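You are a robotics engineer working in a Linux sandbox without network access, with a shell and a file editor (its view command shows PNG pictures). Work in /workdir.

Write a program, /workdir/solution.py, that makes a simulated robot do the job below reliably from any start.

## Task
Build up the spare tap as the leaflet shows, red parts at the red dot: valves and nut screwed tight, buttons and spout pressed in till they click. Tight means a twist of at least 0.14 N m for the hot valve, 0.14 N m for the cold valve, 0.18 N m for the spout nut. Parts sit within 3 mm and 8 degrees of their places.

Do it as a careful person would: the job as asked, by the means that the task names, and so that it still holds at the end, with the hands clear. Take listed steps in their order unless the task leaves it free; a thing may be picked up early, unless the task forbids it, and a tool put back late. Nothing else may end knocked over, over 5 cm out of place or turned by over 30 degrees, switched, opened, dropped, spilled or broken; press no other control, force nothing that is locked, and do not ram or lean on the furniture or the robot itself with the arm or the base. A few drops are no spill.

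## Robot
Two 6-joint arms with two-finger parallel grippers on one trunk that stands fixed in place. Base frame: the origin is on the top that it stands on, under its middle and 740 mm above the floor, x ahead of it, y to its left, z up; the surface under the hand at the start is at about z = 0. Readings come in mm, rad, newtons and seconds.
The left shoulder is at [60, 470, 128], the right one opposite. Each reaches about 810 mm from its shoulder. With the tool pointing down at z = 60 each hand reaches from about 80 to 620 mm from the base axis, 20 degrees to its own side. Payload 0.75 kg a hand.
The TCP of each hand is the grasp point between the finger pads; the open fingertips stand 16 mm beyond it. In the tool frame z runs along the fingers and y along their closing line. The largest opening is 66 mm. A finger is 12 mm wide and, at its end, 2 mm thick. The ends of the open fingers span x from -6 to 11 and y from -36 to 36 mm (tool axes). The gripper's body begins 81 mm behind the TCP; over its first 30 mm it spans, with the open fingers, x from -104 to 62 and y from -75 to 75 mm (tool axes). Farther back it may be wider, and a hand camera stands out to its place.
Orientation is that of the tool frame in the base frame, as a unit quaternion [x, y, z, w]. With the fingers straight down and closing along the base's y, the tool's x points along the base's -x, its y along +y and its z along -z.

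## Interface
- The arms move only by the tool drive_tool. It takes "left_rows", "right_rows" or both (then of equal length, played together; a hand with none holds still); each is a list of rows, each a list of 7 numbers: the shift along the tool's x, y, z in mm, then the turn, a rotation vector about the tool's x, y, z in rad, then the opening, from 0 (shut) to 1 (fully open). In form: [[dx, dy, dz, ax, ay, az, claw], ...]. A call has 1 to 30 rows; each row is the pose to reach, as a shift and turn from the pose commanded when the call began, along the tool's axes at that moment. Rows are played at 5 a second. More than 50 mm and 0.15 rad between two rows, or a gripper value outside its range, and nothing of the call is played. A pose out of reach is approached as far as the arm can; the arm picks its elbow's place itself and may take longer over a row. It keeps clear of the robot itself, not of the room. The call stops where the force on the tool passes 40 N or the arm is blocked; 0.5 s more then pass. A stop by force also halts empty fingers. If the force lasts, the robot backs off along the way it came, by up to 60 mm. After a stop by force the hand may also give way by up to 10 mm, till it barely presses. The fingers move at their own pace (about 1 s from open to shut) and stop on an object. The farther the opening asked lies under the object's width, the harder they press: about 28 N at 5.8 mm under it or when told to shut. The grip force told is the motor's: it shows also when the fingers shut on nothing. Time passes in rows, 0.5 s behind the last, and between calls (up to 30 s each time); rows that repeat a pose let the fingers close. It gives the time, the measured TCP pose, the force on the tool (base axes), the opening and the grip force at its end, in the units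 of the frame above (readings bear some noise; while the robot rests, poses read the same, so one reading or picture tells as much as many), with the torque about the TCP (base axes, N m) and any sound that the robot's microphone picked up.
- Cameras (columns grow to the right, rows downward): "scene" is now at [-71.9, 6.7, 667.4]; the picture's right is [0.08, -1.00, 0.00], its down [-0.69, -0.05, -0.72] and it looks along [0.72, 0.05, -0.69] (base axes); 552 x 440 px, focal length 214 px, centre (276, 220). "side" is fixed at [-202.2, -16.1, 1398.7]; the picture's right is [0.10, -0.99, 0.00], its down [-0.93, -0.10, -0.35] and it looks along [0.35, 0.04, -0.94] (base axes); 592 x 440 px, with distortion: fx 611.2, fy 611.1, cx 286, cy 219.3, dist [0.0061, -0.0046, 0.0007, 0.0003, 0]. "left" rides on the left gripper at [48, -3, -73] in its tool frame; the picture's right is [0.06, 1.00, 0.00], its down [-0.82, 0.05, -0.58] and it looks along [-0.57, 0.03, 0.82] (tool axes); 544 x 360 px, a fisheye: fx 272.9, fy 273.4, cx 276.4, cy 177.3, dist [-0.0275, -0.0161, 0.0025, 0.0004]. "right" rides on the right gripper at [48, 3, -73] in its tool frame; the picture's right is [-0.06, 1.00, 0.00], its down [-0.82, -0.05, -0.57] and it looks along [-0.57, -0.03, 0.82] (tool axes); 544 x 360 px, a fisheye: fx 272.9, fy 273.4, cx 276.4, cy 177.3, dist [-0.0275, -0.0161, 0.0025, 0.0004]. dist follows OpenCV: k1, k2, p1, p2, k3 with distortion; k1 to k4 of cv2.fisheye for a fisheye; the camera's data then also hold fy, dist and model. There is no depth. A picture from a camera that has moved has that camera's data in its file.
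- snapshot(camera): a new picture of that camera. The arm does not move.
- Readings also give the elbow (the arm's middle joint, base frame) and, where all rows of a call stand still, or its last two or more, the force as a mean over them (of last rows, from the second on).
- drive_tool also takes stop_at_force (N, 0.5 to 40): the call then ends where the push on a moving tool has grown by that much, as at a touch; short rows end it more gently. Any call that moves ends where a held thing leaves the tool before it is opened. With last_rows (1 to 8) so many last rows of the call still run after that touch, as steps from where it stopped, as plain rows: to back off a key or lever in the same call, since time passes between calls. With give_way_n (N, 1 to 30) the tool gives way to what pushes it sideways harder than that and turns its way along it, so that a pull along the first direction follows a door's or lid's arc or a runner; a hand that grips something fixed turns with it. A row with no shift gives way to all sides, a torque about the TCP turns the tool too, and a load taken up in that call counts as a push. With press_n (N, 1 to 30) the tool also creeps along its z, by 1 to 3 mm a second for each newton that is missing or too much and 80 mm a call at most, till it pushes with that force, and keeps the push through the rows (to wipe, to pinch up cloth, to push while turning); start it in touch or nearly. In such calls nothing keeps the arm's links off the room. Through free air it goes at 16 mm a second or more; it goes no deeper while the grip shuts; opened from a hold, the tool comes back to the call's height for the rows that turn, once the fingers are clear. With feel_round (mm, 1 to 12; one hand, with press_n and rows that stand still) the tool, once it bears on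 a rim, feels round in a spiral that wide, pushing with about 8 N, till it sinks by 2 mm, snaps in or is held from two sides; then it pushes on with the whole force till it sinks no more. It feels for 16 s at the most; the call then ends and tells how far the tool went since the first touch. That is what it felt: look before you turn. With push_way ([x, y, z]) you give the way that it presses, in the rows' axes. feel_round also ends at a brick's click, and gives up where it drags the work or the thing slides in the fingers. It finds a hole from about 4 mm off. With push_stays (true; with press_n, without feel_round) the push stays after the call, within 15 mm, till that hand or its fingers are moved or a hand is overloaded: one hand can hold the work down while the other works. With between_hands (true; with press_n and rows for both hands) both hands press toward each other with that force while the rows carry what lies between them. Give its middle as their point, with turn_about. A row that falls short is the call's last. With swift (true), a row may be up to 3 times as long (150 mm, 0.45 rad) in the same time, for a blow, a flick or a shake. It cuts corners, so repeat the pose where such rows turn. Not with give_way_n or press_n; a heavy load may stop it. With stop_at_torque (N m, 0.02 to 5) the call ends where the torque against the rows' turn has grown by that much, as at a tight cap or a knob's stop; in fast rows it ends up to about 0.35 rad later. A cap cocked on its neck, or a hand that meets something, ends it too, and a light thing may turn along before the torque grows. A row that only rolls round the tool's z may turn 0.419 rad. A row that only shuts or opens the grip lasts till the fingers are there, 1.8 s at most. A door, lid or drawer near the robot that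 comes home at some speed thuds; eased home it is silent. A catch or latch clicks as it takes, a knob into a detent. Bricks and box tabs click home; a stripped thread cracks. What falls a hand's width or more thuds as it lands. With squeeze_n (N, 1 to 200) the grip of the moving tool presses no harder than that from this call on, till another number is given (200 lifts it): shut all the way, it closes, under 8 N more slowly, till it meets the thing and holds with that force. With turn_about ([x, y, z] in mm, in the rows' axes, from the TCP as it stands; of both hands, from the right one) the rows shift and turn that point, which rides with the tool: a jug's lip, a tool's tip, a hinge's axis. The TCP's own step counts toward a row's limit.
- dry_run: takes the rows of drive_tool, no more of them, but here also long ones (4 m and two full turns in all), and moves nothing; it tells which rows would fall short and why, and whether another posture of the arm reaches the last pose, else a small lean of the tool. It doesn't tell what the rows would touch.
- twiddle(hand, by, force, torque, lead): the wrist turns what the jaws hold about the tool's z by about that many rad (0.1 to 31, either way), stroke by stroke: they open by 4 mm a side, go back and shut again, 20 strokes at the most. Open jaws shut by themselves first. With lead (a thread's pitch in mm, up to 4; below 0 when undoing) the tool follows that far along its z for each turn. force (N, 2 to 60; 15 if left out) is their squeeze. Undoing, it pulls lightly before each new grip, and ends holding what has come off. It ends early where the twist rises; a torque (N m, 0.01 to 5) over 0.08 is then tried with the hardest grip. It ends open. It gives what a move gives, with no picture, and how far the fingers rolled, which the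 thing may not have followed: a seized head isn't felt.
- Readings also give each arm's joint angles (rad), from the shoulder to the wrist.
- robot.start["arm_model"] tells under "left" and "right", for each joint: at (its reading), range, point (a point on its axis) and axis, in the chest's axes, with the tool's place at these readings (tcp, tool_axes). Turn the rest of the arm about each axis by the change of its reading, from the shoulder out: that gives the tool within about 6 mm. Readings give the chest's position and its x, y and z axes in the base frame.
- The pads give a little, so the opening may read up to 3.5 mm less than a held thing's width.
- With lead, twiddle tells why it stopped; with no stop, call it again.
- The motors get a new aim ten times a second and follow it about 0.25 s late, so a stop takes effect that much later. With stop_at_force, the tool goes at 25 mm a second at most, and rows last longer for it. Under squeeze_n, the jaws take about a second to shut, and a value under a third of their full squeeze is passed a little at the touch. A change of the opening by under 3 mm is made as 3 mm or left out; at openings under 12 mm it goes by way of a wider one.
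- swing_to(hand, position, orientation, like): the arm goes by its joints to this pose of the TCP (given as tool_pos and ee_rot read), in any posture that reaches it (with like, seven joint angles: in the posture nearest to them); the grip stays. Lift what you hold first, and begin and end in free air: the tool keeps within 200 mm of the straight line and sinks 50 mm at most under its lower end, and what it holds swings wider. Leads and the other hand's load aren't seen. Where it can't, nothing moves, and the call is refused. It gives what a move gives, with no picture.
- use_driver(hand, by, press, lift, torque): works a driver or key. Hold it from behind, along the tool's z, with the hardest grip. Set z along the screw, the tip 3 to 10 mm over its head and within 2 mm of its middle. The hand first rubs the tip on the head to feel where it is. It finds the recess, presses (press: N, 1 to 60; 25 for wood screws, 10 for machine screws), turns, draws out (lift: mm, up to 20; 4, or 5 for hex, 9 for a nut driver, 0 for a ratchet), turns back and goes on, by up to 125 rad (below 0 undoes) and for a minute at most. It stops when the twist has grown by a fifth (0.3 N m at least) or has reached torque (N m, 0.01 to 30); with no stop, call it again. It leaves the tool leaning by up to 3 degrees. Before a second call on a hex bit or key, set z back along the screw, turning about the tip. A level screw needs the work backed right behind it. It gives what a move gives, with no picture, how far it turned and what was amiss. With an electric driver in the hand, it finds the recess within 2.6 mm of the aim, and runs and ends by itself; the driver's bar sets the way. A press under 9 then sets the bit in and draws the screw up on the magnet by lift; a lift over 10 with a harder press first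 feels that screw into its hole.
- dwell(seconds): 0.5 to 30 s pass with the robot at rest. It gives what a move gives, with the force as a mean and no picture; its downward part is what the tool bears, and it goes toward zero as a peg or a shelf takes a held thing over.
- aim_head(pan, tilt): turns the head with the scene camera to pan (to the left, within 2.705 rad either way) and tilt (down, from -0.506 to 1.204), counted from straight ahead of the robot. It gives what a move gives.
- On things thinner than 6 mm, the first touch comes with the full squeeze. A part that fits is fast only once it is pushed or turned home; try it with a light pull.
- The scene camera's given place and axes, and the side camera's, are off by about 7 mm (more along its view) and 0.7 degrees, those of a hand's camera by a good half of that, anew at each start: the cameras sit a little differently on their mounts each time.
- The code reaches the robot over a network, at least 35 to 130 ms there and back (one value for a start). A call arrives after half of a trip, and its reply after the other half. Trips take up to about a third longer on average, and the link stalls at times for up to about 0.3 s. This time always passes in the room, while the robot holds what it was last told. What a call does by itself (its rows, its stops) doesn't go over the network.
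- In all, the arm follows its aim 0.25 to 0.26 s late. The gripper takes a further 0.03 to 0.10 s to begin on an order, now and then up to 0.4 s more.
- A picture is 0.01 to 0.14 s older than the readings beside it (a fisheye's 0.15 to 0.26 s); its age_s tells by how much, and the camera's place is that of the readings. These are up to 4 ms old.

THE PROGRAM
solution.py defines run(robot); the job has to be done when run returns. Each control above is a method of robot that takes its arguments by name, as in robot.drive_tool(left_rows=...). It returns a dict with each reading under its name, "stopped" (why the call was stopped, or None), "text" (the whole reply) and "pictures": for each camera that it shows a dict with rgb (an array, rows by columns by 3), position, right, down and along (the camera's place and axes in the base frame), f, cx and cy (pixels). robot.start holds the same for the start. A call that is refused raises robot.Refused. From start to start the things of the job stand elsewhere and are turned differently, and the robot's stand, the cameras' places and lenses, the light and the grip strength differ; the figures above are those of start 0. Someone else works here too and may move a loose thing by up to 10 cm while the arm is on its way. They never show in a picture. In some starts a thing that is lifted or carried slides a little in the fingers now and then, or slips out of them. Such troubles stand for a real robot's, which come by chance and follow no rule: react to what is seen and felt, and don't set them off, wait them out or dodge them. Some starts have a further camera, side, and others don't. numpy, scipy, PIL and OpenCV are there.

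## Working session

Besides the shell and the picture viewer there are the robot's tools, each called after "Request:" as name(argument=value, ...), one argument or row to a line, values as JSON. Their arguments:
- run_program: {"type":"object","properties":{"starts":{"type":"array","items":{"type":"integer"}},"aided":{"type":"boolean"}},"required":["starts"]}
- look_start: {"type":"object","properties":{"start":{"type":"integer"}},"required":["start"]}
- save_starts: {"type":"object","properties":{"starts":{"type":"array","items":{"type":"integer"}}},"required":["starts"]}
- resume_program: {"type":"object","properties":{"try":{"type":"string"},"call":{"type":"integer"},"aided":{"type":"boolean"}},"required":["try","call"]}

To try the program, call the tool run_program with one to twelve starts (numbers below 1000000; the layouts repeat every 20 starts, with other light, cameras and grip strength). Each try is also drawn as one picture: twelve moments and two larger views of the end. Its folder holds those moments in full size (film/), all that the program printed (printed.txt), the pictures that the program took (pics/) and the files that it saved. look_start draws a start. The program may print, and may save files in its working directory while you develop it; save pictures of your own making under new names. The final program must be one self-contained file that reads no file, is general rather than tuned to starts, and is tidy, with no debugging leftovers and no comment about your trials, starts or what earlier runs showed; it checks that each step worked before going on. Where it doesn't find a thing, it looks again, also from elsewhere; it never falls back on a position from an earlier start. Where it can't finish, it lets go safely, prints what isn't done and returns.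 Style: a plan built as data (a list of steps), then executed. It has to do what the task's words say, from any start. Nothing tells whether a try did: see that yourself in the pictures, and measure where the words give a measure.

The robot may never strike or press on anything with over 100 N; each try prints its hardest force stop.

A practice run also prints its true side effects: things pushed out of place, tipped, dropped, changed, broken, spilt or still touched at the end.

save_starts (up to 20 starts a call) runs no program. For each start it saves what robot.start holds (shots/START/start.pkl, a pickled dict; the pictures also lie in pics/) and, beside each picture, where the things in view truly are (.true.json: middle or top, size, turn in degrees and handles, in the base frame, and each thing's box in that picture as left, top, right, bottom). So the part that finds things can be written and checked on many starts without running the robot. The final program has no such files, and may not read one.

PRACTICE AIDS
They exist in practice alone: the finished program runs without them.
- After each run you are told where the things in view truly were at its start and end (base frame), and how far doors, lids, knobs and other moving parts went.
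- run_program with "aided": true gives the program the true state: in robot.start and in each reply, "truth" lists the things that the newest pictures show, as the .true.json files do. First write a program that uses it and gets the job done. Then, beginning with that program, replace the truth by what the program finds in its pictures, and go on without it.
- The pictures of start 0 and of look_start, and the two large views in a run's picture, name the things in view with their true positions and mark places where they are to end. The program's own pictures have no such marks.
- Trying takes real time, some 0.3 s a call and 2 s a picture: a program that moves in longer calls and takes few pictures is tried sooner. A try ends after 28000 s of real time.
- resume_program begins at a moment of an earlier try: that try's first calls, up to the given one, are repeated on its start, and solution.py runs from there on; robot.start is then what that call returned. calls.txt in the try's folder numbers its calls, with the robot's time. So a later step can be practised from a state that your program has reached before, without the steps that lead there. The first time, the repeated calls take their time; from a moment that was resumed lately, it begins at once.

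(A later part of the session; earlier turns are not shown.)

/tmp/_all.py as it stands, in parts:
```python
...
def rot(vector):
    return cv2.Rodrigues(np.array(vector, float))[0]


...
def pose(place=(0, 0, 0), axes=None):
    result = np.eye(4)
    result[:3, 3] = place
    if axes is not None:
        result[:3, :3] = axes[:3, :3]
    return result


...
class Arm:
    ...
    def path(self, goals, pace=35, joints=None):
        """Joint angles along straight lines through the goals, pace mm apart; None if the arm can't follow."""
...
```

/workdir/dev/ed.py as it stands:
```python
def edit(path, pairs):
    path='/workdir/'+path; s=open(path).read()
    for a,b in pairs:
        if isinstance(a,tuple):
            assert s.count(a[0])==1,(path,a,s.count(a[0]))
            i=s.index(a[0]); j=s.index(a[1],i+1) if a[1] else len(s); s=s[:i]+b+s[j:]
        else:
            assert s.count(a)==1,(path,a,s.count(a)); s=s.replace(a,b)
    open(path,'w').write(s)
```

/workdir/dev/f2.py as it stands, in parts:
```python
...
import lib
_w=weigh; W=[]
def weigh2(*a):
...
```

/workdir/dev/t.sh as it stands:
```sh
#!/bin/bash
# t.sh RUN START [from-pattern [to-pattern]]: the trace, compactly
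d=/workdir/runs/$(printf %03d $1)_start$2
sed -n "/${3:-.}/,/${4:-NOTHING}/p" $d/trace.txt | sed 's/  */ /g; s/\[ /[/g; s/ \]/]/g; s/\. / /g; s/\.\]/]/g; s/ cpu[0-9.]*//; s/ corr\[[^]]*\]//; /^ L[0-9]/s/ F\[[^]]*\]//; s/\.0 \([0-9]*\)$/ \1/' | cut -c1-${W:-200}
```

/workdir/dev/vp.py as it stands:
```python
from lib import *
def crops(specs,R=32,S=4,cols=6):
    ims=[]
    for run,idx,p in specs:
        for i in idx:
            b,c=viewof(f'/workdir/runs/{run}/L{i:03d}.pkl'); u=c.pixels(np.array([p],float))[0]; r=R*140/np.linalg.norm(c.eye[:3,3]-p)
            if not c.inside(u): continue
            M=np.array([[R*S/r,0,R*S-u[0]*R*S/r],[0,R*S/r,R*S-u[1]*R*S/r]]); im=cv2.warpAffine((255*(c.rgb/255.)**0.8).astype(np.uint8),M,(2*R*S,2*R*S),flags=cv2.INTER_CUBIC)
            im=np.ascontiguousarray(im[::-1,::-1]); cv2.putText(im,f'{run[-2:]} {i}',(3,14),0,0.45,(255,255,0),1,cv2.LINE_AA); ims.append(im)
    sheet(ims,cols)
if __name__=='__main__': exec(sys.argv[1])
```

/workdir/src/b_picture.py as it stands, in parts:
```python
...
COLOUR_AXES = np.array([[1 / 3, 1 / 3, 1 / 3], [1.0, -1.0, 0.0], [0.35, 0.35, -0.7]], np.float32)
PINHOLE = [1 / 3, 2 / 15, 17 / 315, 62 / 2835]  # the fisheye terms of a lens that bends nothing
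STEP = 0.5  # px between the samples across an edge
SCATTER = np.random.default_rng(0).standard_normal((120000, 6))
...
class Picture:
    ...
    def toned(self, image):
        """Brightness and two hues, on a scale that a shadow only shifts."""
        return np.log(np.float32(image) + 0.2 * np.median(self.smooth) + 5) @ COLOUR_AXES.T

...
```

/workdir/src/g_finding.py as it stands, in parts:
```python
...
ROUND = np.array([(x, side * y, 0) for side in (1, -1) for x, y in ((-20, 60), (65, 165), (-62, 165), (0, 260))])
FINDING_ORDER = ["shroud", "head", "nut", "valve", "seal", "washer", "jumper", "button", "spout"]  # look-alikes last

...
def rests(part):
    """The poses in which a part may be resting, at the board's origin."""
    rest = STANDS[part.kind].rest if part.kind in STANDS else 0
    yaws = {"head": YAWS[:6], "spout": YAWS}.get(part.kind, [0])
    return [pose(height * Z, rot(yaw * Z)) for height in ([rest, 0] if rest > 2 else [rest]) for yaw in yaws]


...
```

```bash
cd /workdir/dev && for a in "43 11" "40 10" "40 5" "47 5" "45 7" "43 3"; do set -- $a; echo "== $1"; W=150 ./t.sh 64 $1 "STEP $2 " "STEP $(($2+1)) " | grep -v "travel\|peck\|trim\|m0.00/0\|roll\|checkpoint\|^ \[" | awk '/PRINT/{p=1} p{n++} n<=9' | tail -12; done
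```

```text
== 43
 L150 r c469 m0.22 | head m0.18/189 at[24.6 -259.6 -0.2] tilt[0.1 -0.2] yaw20 true[25 -260 -0.1] -70 0
 jaws 0 -> 23.2 grip 29.4
 L151 r c474 m0.25 | head m0.22/157 at[25.1 -259.7 -0.2] tilt[0.2 -0.2] yaw21 true[26 -260 -0.1] -70 0
PRINT cross head onto the cold valve: the right arm stopped: stopped in row 8 (right hand): the held thing left the tool; the commanded pose is now th
 jaws 0.0 -> 0.0 grip 24.0
 inspect False head at[31.6 -262 9.2] tilt180 m0.03/547 true(array([-43., -292., 9]), -72.0, 0)
 inspect False head at[-85.9 173.3 7.7] tilt60 m0.06/332 true(array([11., 75., 101]), -90.0, 0)
PRINT cross head onto the cold valve: no sight of the head
 jaws 66.0 -> 65.7 grip 0.0
 inspect True head at[-43.6 -291.4 9] tilt0 m0.21/540 true(array([-43., -292., 9]), -72.0, 0)
 choose_hand 1 right lean0 spare20 own0
 L177 r c541 m0.26 | head m0.21/161 at[-43.6 -291.9 -0.1] tilt[0.1 0.1] yaw107 true[-43 -292 -0.1] -72 0
== 40
 jaws 0 -> 23.3 grip 33.2
 L170 l c601 m0.25 | head m0.20/173 at[25.2 260.4 -0.1] tilt[0.1 -0.3] yaw68 true[24 261 -0.1] -110 1
 L171 l c603 m0.37 | head m0.19/172 at[24.4 261.4 28.7] tilt[0.9 -1.6] yaw69 hand[3 0.1 19.3] true[23 261 28.9] -110 3
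PRINT cross head onto the hot valve: the left arm stopped: stopped in row 12 (left hand): the held thing left the tool; the commanded pose is now the 
 jaws 0.0 -> 0.0 grip 25.5
 inspect True head at[40.6 152.1 9] tilt0 m0.29/561 true(array([40., 152., 9]), -59.0, 0)
 choose_hand 150 left lean0 spare20 own0
 L183 l c636 m0.28 | head m0.25/167 at[40.9 151.8 -0.1] tilt[-0 -0] yaw121 true[40 152 -0.1] -59 0
 L184 l c638 m0.24 | head m0.22/207 at[40.9 151.7 -0.1] tilt[-0 0] yaw121 true[40 152 -0.1] -59 0
 jaws 0 -> 23.1 grip 32.5
 L185 l c642 m0.24 | head m0.23/173 at[41.5 151.9 -0.2] tilt[0 0.1] yaw121 true[41 152 -0.1] -59 1
 L186 l c644 m0.34 | head m0.20/172 at[41.3 152.6 25.4] tilt[0.3 0] yaw121 hand[3 -0.2 19.6] true[41 153 25.9] -59 0
== 40
 L73 r c207 m0.28 | valve m0.29/142 at[-15 -175 1.1] tilt[-0 -0] yaw0 true[-15 -175 1.4] -90 0
 jaws 0 -> 19.3 grip 33.1
 L74 r c211 m0.27 | valve m0.31/108 at[-15.4 -174.6 1.1] tilt[-0.1 0] yaw0 true[-15 -174 1.4] -90 0
PRINT cold valve screwed tight: the right arm stopped: stopped in row 10 (right hand): the held thing left the tool; the commanded pose is now the mea
 jaws 0.0 -> 6.7 grip 33.6
 inspect True valve at[-15.3 -174.7 34.7] tilt0 m0.22/301 true(array([-15., -175., 36]), -90.0, 0)
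 choose_hand 0 right lean0 spare20 own0
 L86 r c244 m0.27 | valve m0.21/87 at[-15.2 -174.1 0.1] tilt[-0 0] yaw0 true[-15 -175 1.4] -90 0
 L87 r c246 m0.28 | valve m0.29/141 at[-15.1 -174.3 0.2] tilt[-0 0] yaw0 true[-15 -175 1.4] -90 0
 jaws 0 -> 19.3 grip 33.0
 L88 r c250 m0.27 | valve m0.30/105 at[-15 -174.4 0.3] tilt[0 -0] yaw-0 true[-15 -175 1.4] -90 0
 L89 r c252 m0.27 | valve m0.27/106 at[-16 -174.7 28.1] tilt[0.4 0.3] yaw-1 hand[0.5 0.2 44.6] true[-16 -175 28.4] -90 0
== 47
 L62 r c174 m0.30 | valve m0.32/159 at[-14.9 -175 1.1] tilt[0.1 0] yaw0 true[-15 -175 1.4] -90 0
 jaws 0 -> 19.2 grip 33.0
 L63 r c177 m0.27 | valve m0.31/121 at[-15 -175.1 1.1] tilt[0.2 0.1] yaw0 true[-15 -175 1.4] -90 0
PRINT cold valve screwed tight: the right arm stopped: stopped in row 10 (right hand): the held thing left the tool; the commanded pose is now the mea
 jaws 0.0 -> 6.9 grip 33.0
 inspect True valve at[-13.7 -174.2 34.7] tilt0 m0.24/311 true(array([-14., -174., 36]), -90.0, 0)
 choose_hand 0 right lean0 spare20 own0
 L75 r c210 m0.30 | valve m0.24/88 at[-13.8 -174.2 0.2] tilt[0.1 0] yaw-1 true[-14 -174 1.4] -90 0
 L76 r c212 m0.30 | valve m0.31/159 at[-13.7 -174.2 0.3] tilt[0.1 0.1] yaw-1 true[-14 -174 1.4] -90 0
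 jaws 0 -> 19.2 grip 32.8
 L77 r c215 m0.28 | valve m0.32/121 at[-13.8 -174.2 0.3] tilt[0.2 0.2] yaw-0 true[-14 -174 1.4] -90 0
 L78 r c217 m0.27 | valve m0.28/121 at[-13.3 -175.1 29.1] tilt[0.6 0.6] yaw-1 hand[2.5 -0.2 45.2] true[-13 -175 29.4] -91 0
== 45
STEP 7 spout nut screwed tight
 choose_hand 0 right lean0 spare20 own0
 L86 r c277 m0.15 | nut m0.02/232 at[-90.2 -34.6 0.2] tilt[0.1 0] yaw-0 true[-92 -65 -0.2] -94 0
PRINT spout nut screwed tight: the nut isn't where it was
 jaws 55 -> 54.8 grip 0.0
 inspect True nut at[-92.2 -64.8 9.4] tilt0 m0.28/718 true(array([-92., -65., 9]), -94.0, 0)
 choose_hand 0 right lean0 spare20 own0
 L98 r c308 m0.23 | nut m0.27/231 at[-92.4 -64.6 0.2] tilt[-0.1 0.1] yaw8 true[-92 -65 -0.2] -94 0
 L99 r c310 m0.28 | nut m0.29/284 at[-92.4 -64.8 0.2] tilt[-0.2 0.2] yaw8 true[-92 -65 -0.2] -94 0
 jaws 0 -> 35.4 grip 11.1
 L100 r c314 m0.28 | nut m0.28/284 at[-91.1 -64.7 0.2] tilt[-0.5 0.3] yaw9 true[-91 -65 -0.2] -93 0
 L101 r c316 m0.24 | nut m0.28/287 at[-91 -64.8 28.7] tilt[-1.1 0] yaw9 hand[1.2 -0.3 21.1] true[-91 -65 28.8] -93 0
== 43
STEP 3 washer onto the hot port
 choose_hand 38 left lean0 spare20 own37
 L48 l c128 m0.20 | washer m0.07/137 at[-94 105.4 0.1] tilt[0.1 -0.1] yaw0 true[-90 100 9.9] -90 0
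PRINT washer onto the hot port: the washer isn't where it was
 jaws 48 -> 47.5 grip 0.1
 inspect True washer at[-89.9 100.6 11.7] tilt2 m0.19/308 true(array([-90., 100., 11]), -90.0, 0)
 choose_hand 33 left lean0 spare20 own28
 L60 l c158 m0.26 | washer m0.33/136 at[-90.2 100.8 10.5] tilt[1.5 -1.4] yaw1 true[-90 100 9.9] -90 0
 L61 l c160 m0.30 | washer m0.35/181 at[-90.1 100.7 10.5] tilt[0.8 -0.8] yaw1 true[-90 100 9.9] -90 0
 jaws 0 -> 27.4 grip 30.8
 L62 l c163 m0.28 | washer m0.32/156 at[-89.7 101 10.5] tilt[0.7 -0.5] yaw1 true[-90 100 9.9] -89 0
 L63 l c165 m0.25 | washer m0.39/155 at[-90.2 101.1 38.9] tilt[0.9 -0.7] yaw1 hand[2.4 0.1 14.6] true[-90 101 38.9] -89 0
```

```bash
cd /workdir/dev && export OMP_NUM_THREADS=1 OPENBLAS_NUM_THREADS=1 && python3 vp.py "crops([('064_start46',[2,4,5,6,8,9],(-90,-100,10)),('064_start46',[2,4,5,6,8,12],(-90,-160,15)),('064_start44',[2,4,5,6,8,9],(-90,-100,10)),('064_start43',[2,4,6,7,8,9],(-90,100,10))],R=40,S=3,cols=6)"
```

```text
(no output)
```

View /workdir/v/a.png

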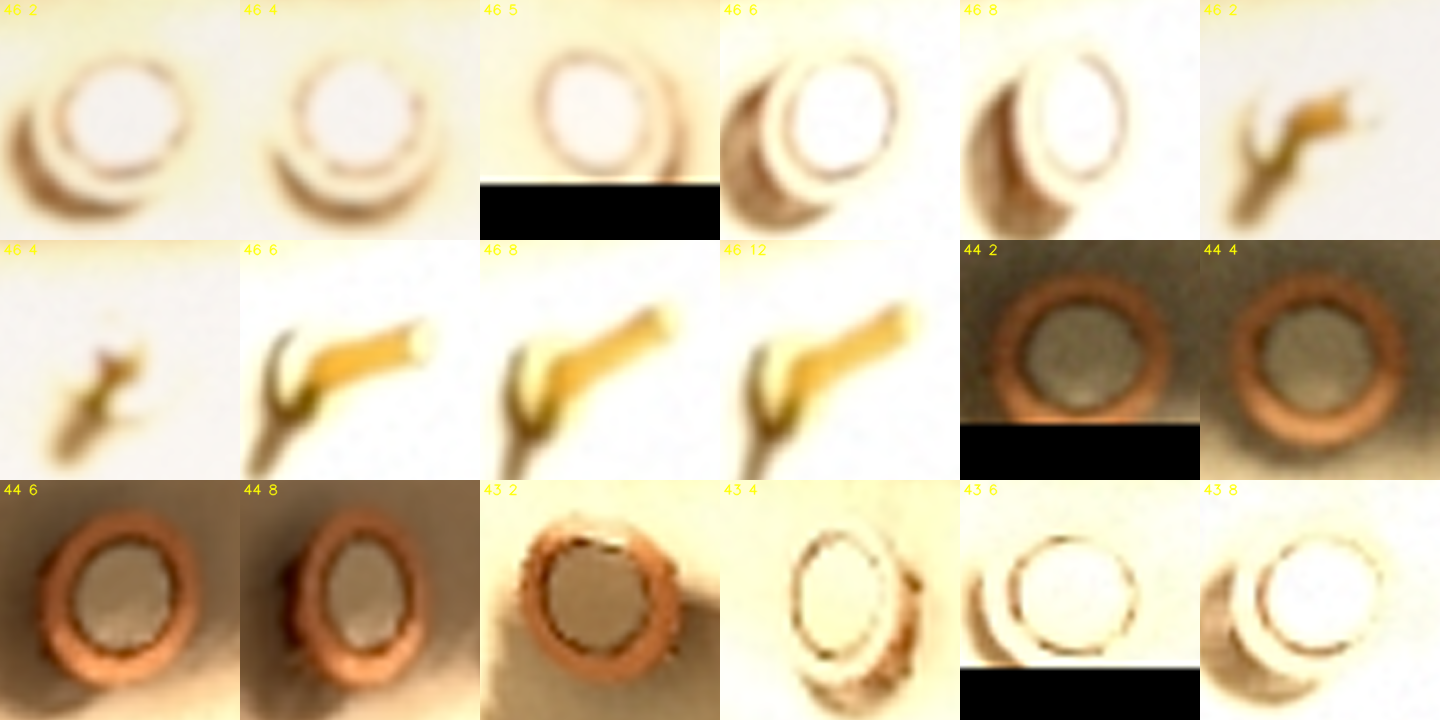

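```bash
cd /workdir && export OMP_NUM_THREADS=1 OPENBLAS_NUM_THREADS=1 && mkdir -p dev/old5 && cp src/*.py dev/old5/ && python3 - <<'E'
import sys; sys.path.insert(0,'dev')
from ed import edit
edit('src/b_picture.py',[('''        """Brightness and two hues, on a scale that a shadow only shifts."""
        return np.log(np.float32(image) + 0.2 * np.median(self.smooth) + 5) @ COLOUR_AXES.T''',
'''        """Brightness and two hues, on a scale that a shadow only shifts. The camera flattens what is near white."""
        light = image + GLARE * np.maximum(np.float32(image) - 200, 0) ** 2
        return np.log(light + 0.2 * np.median(self.smooth) + 5) @ COLOUR_AXES.T'''),
('STEP = 0.5 ','GLARE = 0.07\nSTEP = 0.5 ')])
edit('src/g_finding.py',[('"washer", "jumper", "button", "spout"]','"washer", "button", "jumper", "spout"]'),
('''    return [pose(height * Z, rot(yaw * Z)) for height in ([rest, 0] if rest > 2 else [rest]) for yaw in yaws]''','''    return [pose(rest * Z, rot(yaw * Z)) for yaw in yaws]''')])
E
cd dev; sed -i 's/^_w=weigh/lib.GLARE=float(os.environ.get("G",0.07)); _w=weigh/' f2.py; (G=0 python3 f2.py 64_46 64_43 > /tmp/a.txt) & G=0.07 python3 f2.py 64_46 64_43 > /tmp/b.txt; wait; paste -d'\n' /tmp/a.txt /tmp/b.txt | grep -v "shroud\|head"
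```

```text
64_46 nut 1 of 1 | m0.17/421 e0,-0 | m0.11/398 e135,-0 | m0.09/399 e136,-0
64_46 nut 1 of 1 | m0.14/425 e0,-0 | m0.12/428 e1,-0 | m0.11/398 e135,-0
64_46 valve 2 of 2 | m0.21/270 e1,0 r1.4 | m0.15/266 e1,0 r-0.5 | m0.10/267 e5,0 r-0.3 | m0.09/224 e110,0 r0.1
64_46 valve 2 of 2 | m0.21/270 e1,0 r1.4 | m0.15/266 e1,0 r-0.5 | m0.10/267 e5,0 r-0.3 | m0.07/261 e8,0 r1.4
64_46 seal 1 of 1 | m0.24/160 e1,0 | m0.17/151 e134,0 | m0.14/160 e2,0
64_46 seal 1 of 1 | m0.24/160 e1,0 | m0.15/151 e135,0 | m0.14/160 e2,0
64_46 washer 1 of 2 | m0.13/243 e0,-0 | m0.09/245 e2,-0 | m0.09/237 e12,-0 | m0.07/182 e187,-0
64_46 washer 1 of 2 | m0.13/243 e0,-0 | m0.11/237 e4,-0 | m0.09/245 e2,-0 | m0.10/207 e48,-0
64_46 jumper 2 of 2 | m0.23/166 e0,0 | m0.15/162 e90,0 | m0.13/169 e6,0 | m0.11/151 e89,0
64_46 jumper 2 of 2 | m0.23/166 e0,0 | m0.14/168 e3,0 | m0.15/162 e90,0 | m0.10/211 e56,0
64_46 button 1 of 2 | m0.24/85 e1,0 r-0.6 | m0.20/107 e147,0 r0.0 | m0.09/121 e229,0 r0.4 | m0.10/83 e87,0 r0.2
64_46 button 2 of 2 | m0.30/85 e1,0 r1.2 | m0.17/85 e1,0 r-0.6 | m0.13/107 e145,0 r0.2 | m0.05/103 e71,0 r0.2
64_46 spout 1 of 1 | m0.17/480 e55,92 | m0.12/532 e56,92 | m0.20/128 e251,92
64_46 spout 1 of 1 | m0.17/480 e55,92 | m0.12/531 e56,92 | m0.11/455 e66,92
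64_46 77s dots [np.float64(1.0), np.float64(-0.5)]
64_46 78s dots [np.float64(1.0), np.float64(-0.5)]
64_43 nut 1 of 1 | m0.22/404 e0,-0 | m0.07/392 e64,-0 | m0.06/460 e155,-0
64_43 nut 1 of 1 | m0.21/401 e0,-0 | m0.20/402 e1,-0 | m0.08/346 e66,-0
64_43 valve 2 of 2 | m0.22/253 e1,0 r1.3 | m0.18/267 e0,0 r-0.6 | m0.12/266 e4,0 r-0.4 | m0.09/227 e113,0 r0.2
64_43 valve 2 of 2 | m0.22/253 e1,0 r1.3 | m0.18/267 e0,0 r-0.6 | m0.12/266 e4,0 r-0.4 | m0.09/188 e152,0 r0.6
64_43 seal 1 of 1 | m0.27/135 e0,0 | m0.18/154 e134,0 | m0.16/132 e65,0
64_43 seal 1 of 1 | m0.21/136 e0,0 | m0.16/154 e135,0 | m0.16/133 e65,0
64_43 washer 2 of 2 | m0.13/236 e3,-0 | m0.14/208 e3,-0 | m0.10/154 e187,-0 | m0.07/247 e4,-0
64_43 washer 0 of 2 | m0.11/211 e1,-0 | m0.10/237 e3,-0 | m0.10/177 e142,-0 | m0.10/155 e187,-0
64_43 jumper 2 of 2 | m0.22/168 e1,0 | m0.15/163 e5,0 | m0.15/142 e90,0 | m0.14/164 e90,0
64_43 jumper 2 of 2 | m0.19/167 e2,0 | m0.14/165 e5,0 | m0.14/164 e90,0 | m0.12/179 e62,0
64_43 button 2 of 2 | m0.32/86 e1,0 r1.0 | m0.28/80 e0,0 r-0.3 | m0.10/100 e64,0 r0.6 | m0.10/64 e77,0 r0.1
64_43 button 2 of 2 | m0.32/86 e1,0 r1.0 | m0.19/112 e148,0 r0.0 | m0.20/100 e148,0 r0.4 | m0.20/80 e0,0 r-0.8
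64_43 spout 1 of 1 | m0.21/443 e56,92 | m0.14/470 e56,92 | m0.13/429 e64,92
64_43 spout 1 of 1 | m0.21/443 e56,92 | m0.15/460 e52,92 | m0.14/460 e57,92
64_43 76s dots [np.float64(1.1), np.float64(-0.6)]
64_43 75s dots [np.float64(1.1), np.float64(-0.6)]
```

```bash
cd /workdir && export OMP_NUM_THREADS=1 OPENBLAS_NUM_THREADS=1 && cp dev/old5/b_picture.py src/ && cat dev/ed.py && sed -n 1,110p src/a_geometry.py
```

```text
def edit(path, pairs):
    path='/workdir/'+path; s=open(path).read()
    for a,b in pairs:
        if isinstance(a,tuple):
            assert s.count(a[0])==1,(path,a,s.count(a[0]))
            i=s.index(a[0]); j=s.index(a[1],i+1) if a[1] else len(s); s=s[:i]+b+s[j:]
        else:
            assert s.count(a)==1,(path,a,s.count(a)); s=s.replace(a,b)
    open(path,'w').write(s)
from collections import namedtuple

import cv2
import numpy as np
from scipy.linalg import block_diag
from scipy.ndimage import gaussian_filter, gaussian_filter1d, label, map_coordinates, maximum_filter
from scipy.spatial import ConvexHull, cKDTree
from scipy.spatial.transform import Rotation

# ---------------------------------------------------------------------------
# Poses: 4 x 4 matrices, in mm
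# ---------------------------------------------------------------------------

X, Y, Z = np.eye(3)


def rot(vector):
    return cv2.Rodrigues(np.array(vector, float))[0]


def rotvec(matrix):
    return Rotation.from_matrix(matrix[:3, :3]).as_rotvec()


def pose(place=(0, 0, 0), axes=None):
    result = np.eye(4)
    result[:3, 3] = place
    if axes is not None:
        result[:3, :3] = axes[:3, :3]
    return result


def inverse(p):
    return pose(-p[:3, :3].T @ p[:3, 3], p[:3, :3].T)


def apply(p, points):
    return np.asarray(points, float) @ p[:3, :3].T + p[:3, 3]


def unit(v):
    return v / (np.linalg.norm(v, axis=-1, keepdims=True) + 1e-12)


def nudge(step, about):
    """The motion that turns by step[3:] about a point and then shifts by step[:3]."""
    turn = rot(step[3:])
    return pose(about + step[:3] - turn @ about, turn)


def step_to(start, end):
    """The shift and the turn that lead from one pose to another."""
    return np.r_[end[:3, 3] - start[:3, 3], rotvec(end[:3, :3] @ start[:3, :3].T)]


def stepped(start, step):
    return nudge(step, start[:3, 3]) @ start


def turning(frame):
    """The matrix that takes a step from a frame's axes to those around it."""
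    return block_diag(frame[:3, :3], frame[:3, :3])


def spread(shift, turn, about=(0, 0, 0)):
    """A covariance of small motions, from their usual shift (mm) and turn (degrees) about a point."""
    return about_point(np.diag(np.r_[np.broadcast_to(shift, 3), np.radians(np.broadcast_to(turn, 3))] ** 2), about)


def about_point(covariance, point):
    carry = np.eye(6)
    carry[:3, 3:] = np.cross(np.eye(3), point)
    return carry @ covariance @ carry.T


def raised(p, height):
    return pose(height * Z) @ p


def turn_onto(a, b):
    """The least rotation that takes the direction a to the direction b."""
    axis = np.cross(a, b)
    return rot(unit(axis) * np.arctan2(np.linalg.norm(axis), a @ b))


def along(place, direction):
    """A pose at a place with its z axis in a direction."""
    return pose(place, turn_onto(Z, unit(np.array(direction, float))))


def angle_between(a, b):
    return float(np.arctan2(np.linalg.norm(np.cross(a, b)), a @ b))


def tilt_of(place):
    return angle_between(place[:3, 2], Z)


def wrap(angle, period=2 * np.pi):
    return (angle + period / 2) % period - period / 2


def heading(direction):
    return float(np.arctan2(direction[1], direction[0]))


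# ---------------------------------------------------------------------------
# Solids: each tells the edges that it shows to an eye, and what it hides
# ---------------------------------------------------------------------------
```

```bash
cd /workdir/dev && for s in 41 42 44 45; do echo "== $s"; W=130 ./t.sh 64 $s "PRINT spout" | grep "inspect\|PRINT" | head -7; done; W=130 ./t.sh 64 42 "PRINT spout" | grep " L\|travel" | head -22 | cut -c1-125
```

```text
== 41
PRINT spout pressed in: the spout isn't where it was
 inspect True spout at[3.8 6.5 36.3] tilt4 m0.18/131 true(array([-46., 2., 129]), -92.0, 0)
PRINT spout pressed in: the spout isn't where it was
 inspect True spout at[0.5 3.8 32] tilt5 m0.18/128 true(array([-46., 1., 129]), -92.0, 0)
PRINT spout pressed in: the right arm stopped: stopped in row 5 (right hand): the arm was blocked; the commanded pose is now the m
PRINT spout pressed in: the right arm stopped: stopped in row 4 (right hand): the arm was blocked; the commanded pose is now the m
PRINT spout pressed in: the right arm stopped: stopped in row 4 (right hand): the arm was blocked; the commanded pose is now the m
== 42
PRINT spout pressed in: the spout isn't where it was
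 inspect True spout at[23.2 -3.4 48.2] tilt9 m0.17/137 true(array([-48., 13., 128]), -103.0, 2)
PRINT spout pressed in: the spout isn't where it was
 inspect False spout at[9.5 -6.4 38.9] tilt4 m0.00/0 true(array([18., -60., 128]), 8.0, 3)
 inspect False spout at[-123.8 152.4 2.1] tilt86 m0.11/465 true(array([15., -60., 128]), 5.0, 3)
PRINT spout pressed in: no sight of the spout
 inspect False spout at[11.5 -0.6 35] tilt2 m0.00/0 true(array([15., -60., 128]), 5.0, 3)
== 44
PRINT spout pressed in: the spout isn't where it was
 inspect False spout at[92.9 -228.6 188.5] tilt160 m0.09/590 true(array([18., -59., 128]), 8.0, 3)
 inspect False spout at[10.5 -1.2 38.7] tilt1 m0.00/0 true(array([18., -59., 128]), 8.0, 3)
 inspect False spout at[-4.6 104.5 202] tilt113 m0.00/0 true(array([18., -59., 128]), 8.0, 3)
 inspect False spout at[-72.6 214.2 26.3] tilt98 m0.05/493 true(array([18., -60., 128]), 7.0, 3)
PRINT spout pressed in: no sight of the spout
 inspect False spout at[99.6 -232 188.4] tilt163 m0.08/585 true(array([18., -60., 128]), 7.0, 3)
== 45
PRINT spout nut screwed tight: the nut isn't where it was
 inspect True nut at[-92.2 -64.8 9.4] tilt0 m0.28/718 true(array([-92., -65., 9]), -94.0, 0)
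PRINT spout pressed in: the spout isn't where it was
 inspect False spout at[90 -229.8 192.4] tilt161 m0.09/555 true(array([17., -59., 129]), 5.0, 2)
 inspect False spout at[39.3 107.9 5.7] tilt47 m0.09/328 true(array([15., -59., 129]), 4.0, 2)
PRINT spout pressed in: no sight of the spout
 inspect True spout at[130.1 91.4 7.5] tilt90 m0.12/416 true(array([16., -59., 129]), 5.0, 2)
 travel r c691 to[-45 -60 229] yaw-0 miss[0.7 2 3.6] elbow1.07
 L179 r c692 m0.19 | spout m0.00/0 at[10 -0.8 35.8] tilt[-2.3 -0] yaw0 true[-48 13 128] -103 2
 travel r c693 to[40 -165 229] yaw-0 miss[0.4 -1.7 2.4] elbow1.24
 L180 r c694 m0.18 | spout m0.00/0 at[10 -0.8 35.8] tilt[-2.3 -0] yaw0 true[-48 13 128] -103 2
 travel r c695 to[-87 -165 229] yaw-0 miss[-0.6 -0.7 1.3] elbow1.58
 L181 r c696 m0.26 | spout m0.00/0 at[10 -0.8 35.8] tilt[-2.3 -0] yaw0 true[-48 13 128] -103 2
 travel r c697 to[-25 -260 229] yaw-0 miss[1.2 0.6 -2.2] elbow1.69
 L182 r c698 m0.19 | spout m0.00/0 at[10 -0.8 35.8] tilt[-2.3 -0] yaw0 true[-48 13 128] -103 2
 travel r c699 to[-116.4 -321.3 214.6] yaw40 miss[-1.5 -0.7 -1.6] elbow2.03
 travel l c700 to[-45 60 229] yaw-0 miss[2.3 -1.4 -2.9] elbow0.82
 L183 l c701 m0.18 | spout m0.00/0 at[10 -0.8 35.8] tilt[-2.3 -0] yaw0 true[-48 13 128] -103 2
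 travel l c702 to[40 165 229] yaw-0 miss[-2.9 0.6 4] elbow1.11
 L184 l c703 m0.19 | spout m0.00/0 at[10 -0.8 35.8] tilt[-2.3 -0] yaw0 true[-48 13 128] -103 2
 travel l c704 to[-87 165 229] yaw-0 miss[-3.1 0.5 0.5] elbow1.45
 L185 l c705 m0.22 | spout m0.00/0 at[10 -0.8 35.8] tilt[-2.3 -0] yaw0 true[-48 13 128] -103 2
 travel l c706 to[-25 260 229] yaw-0 miss[1.9 1.1 -0.5] elbow1.62
 L186 l c707 m0.18 | spout m0.00/0 at[10 -0.8 35.8] tilt[-2.3 -0] yaw0 true[-48 13 128] -103 2
 travel l c708 to[-112.8 358.7 216.3] yaw-40 miss[-0.9 0.3 -1.6] elbow2.03
 travel r c709 to[-52.6 -36.2 283.8] yaw74 miss[-0.4 -0.5 -1.9] elbow0.45
 L187 r c710 m0.15 | spout m0.00/0 at[11.3 5.4 39.5] tilt[-3.6 -3.8] yaw-8 true[-48 13 128] -103 2
 travel r c711 to[45.9 -21.4 159] yaw153 miss[0.4 0.5 2.6] elbow0.78
 L188 r c712 m0.22 | spout m0.16/223 at[20.7 -7 46.3] tilt[-7.1 3.4] yaw-13 true[-48 13 128] -103 2
```

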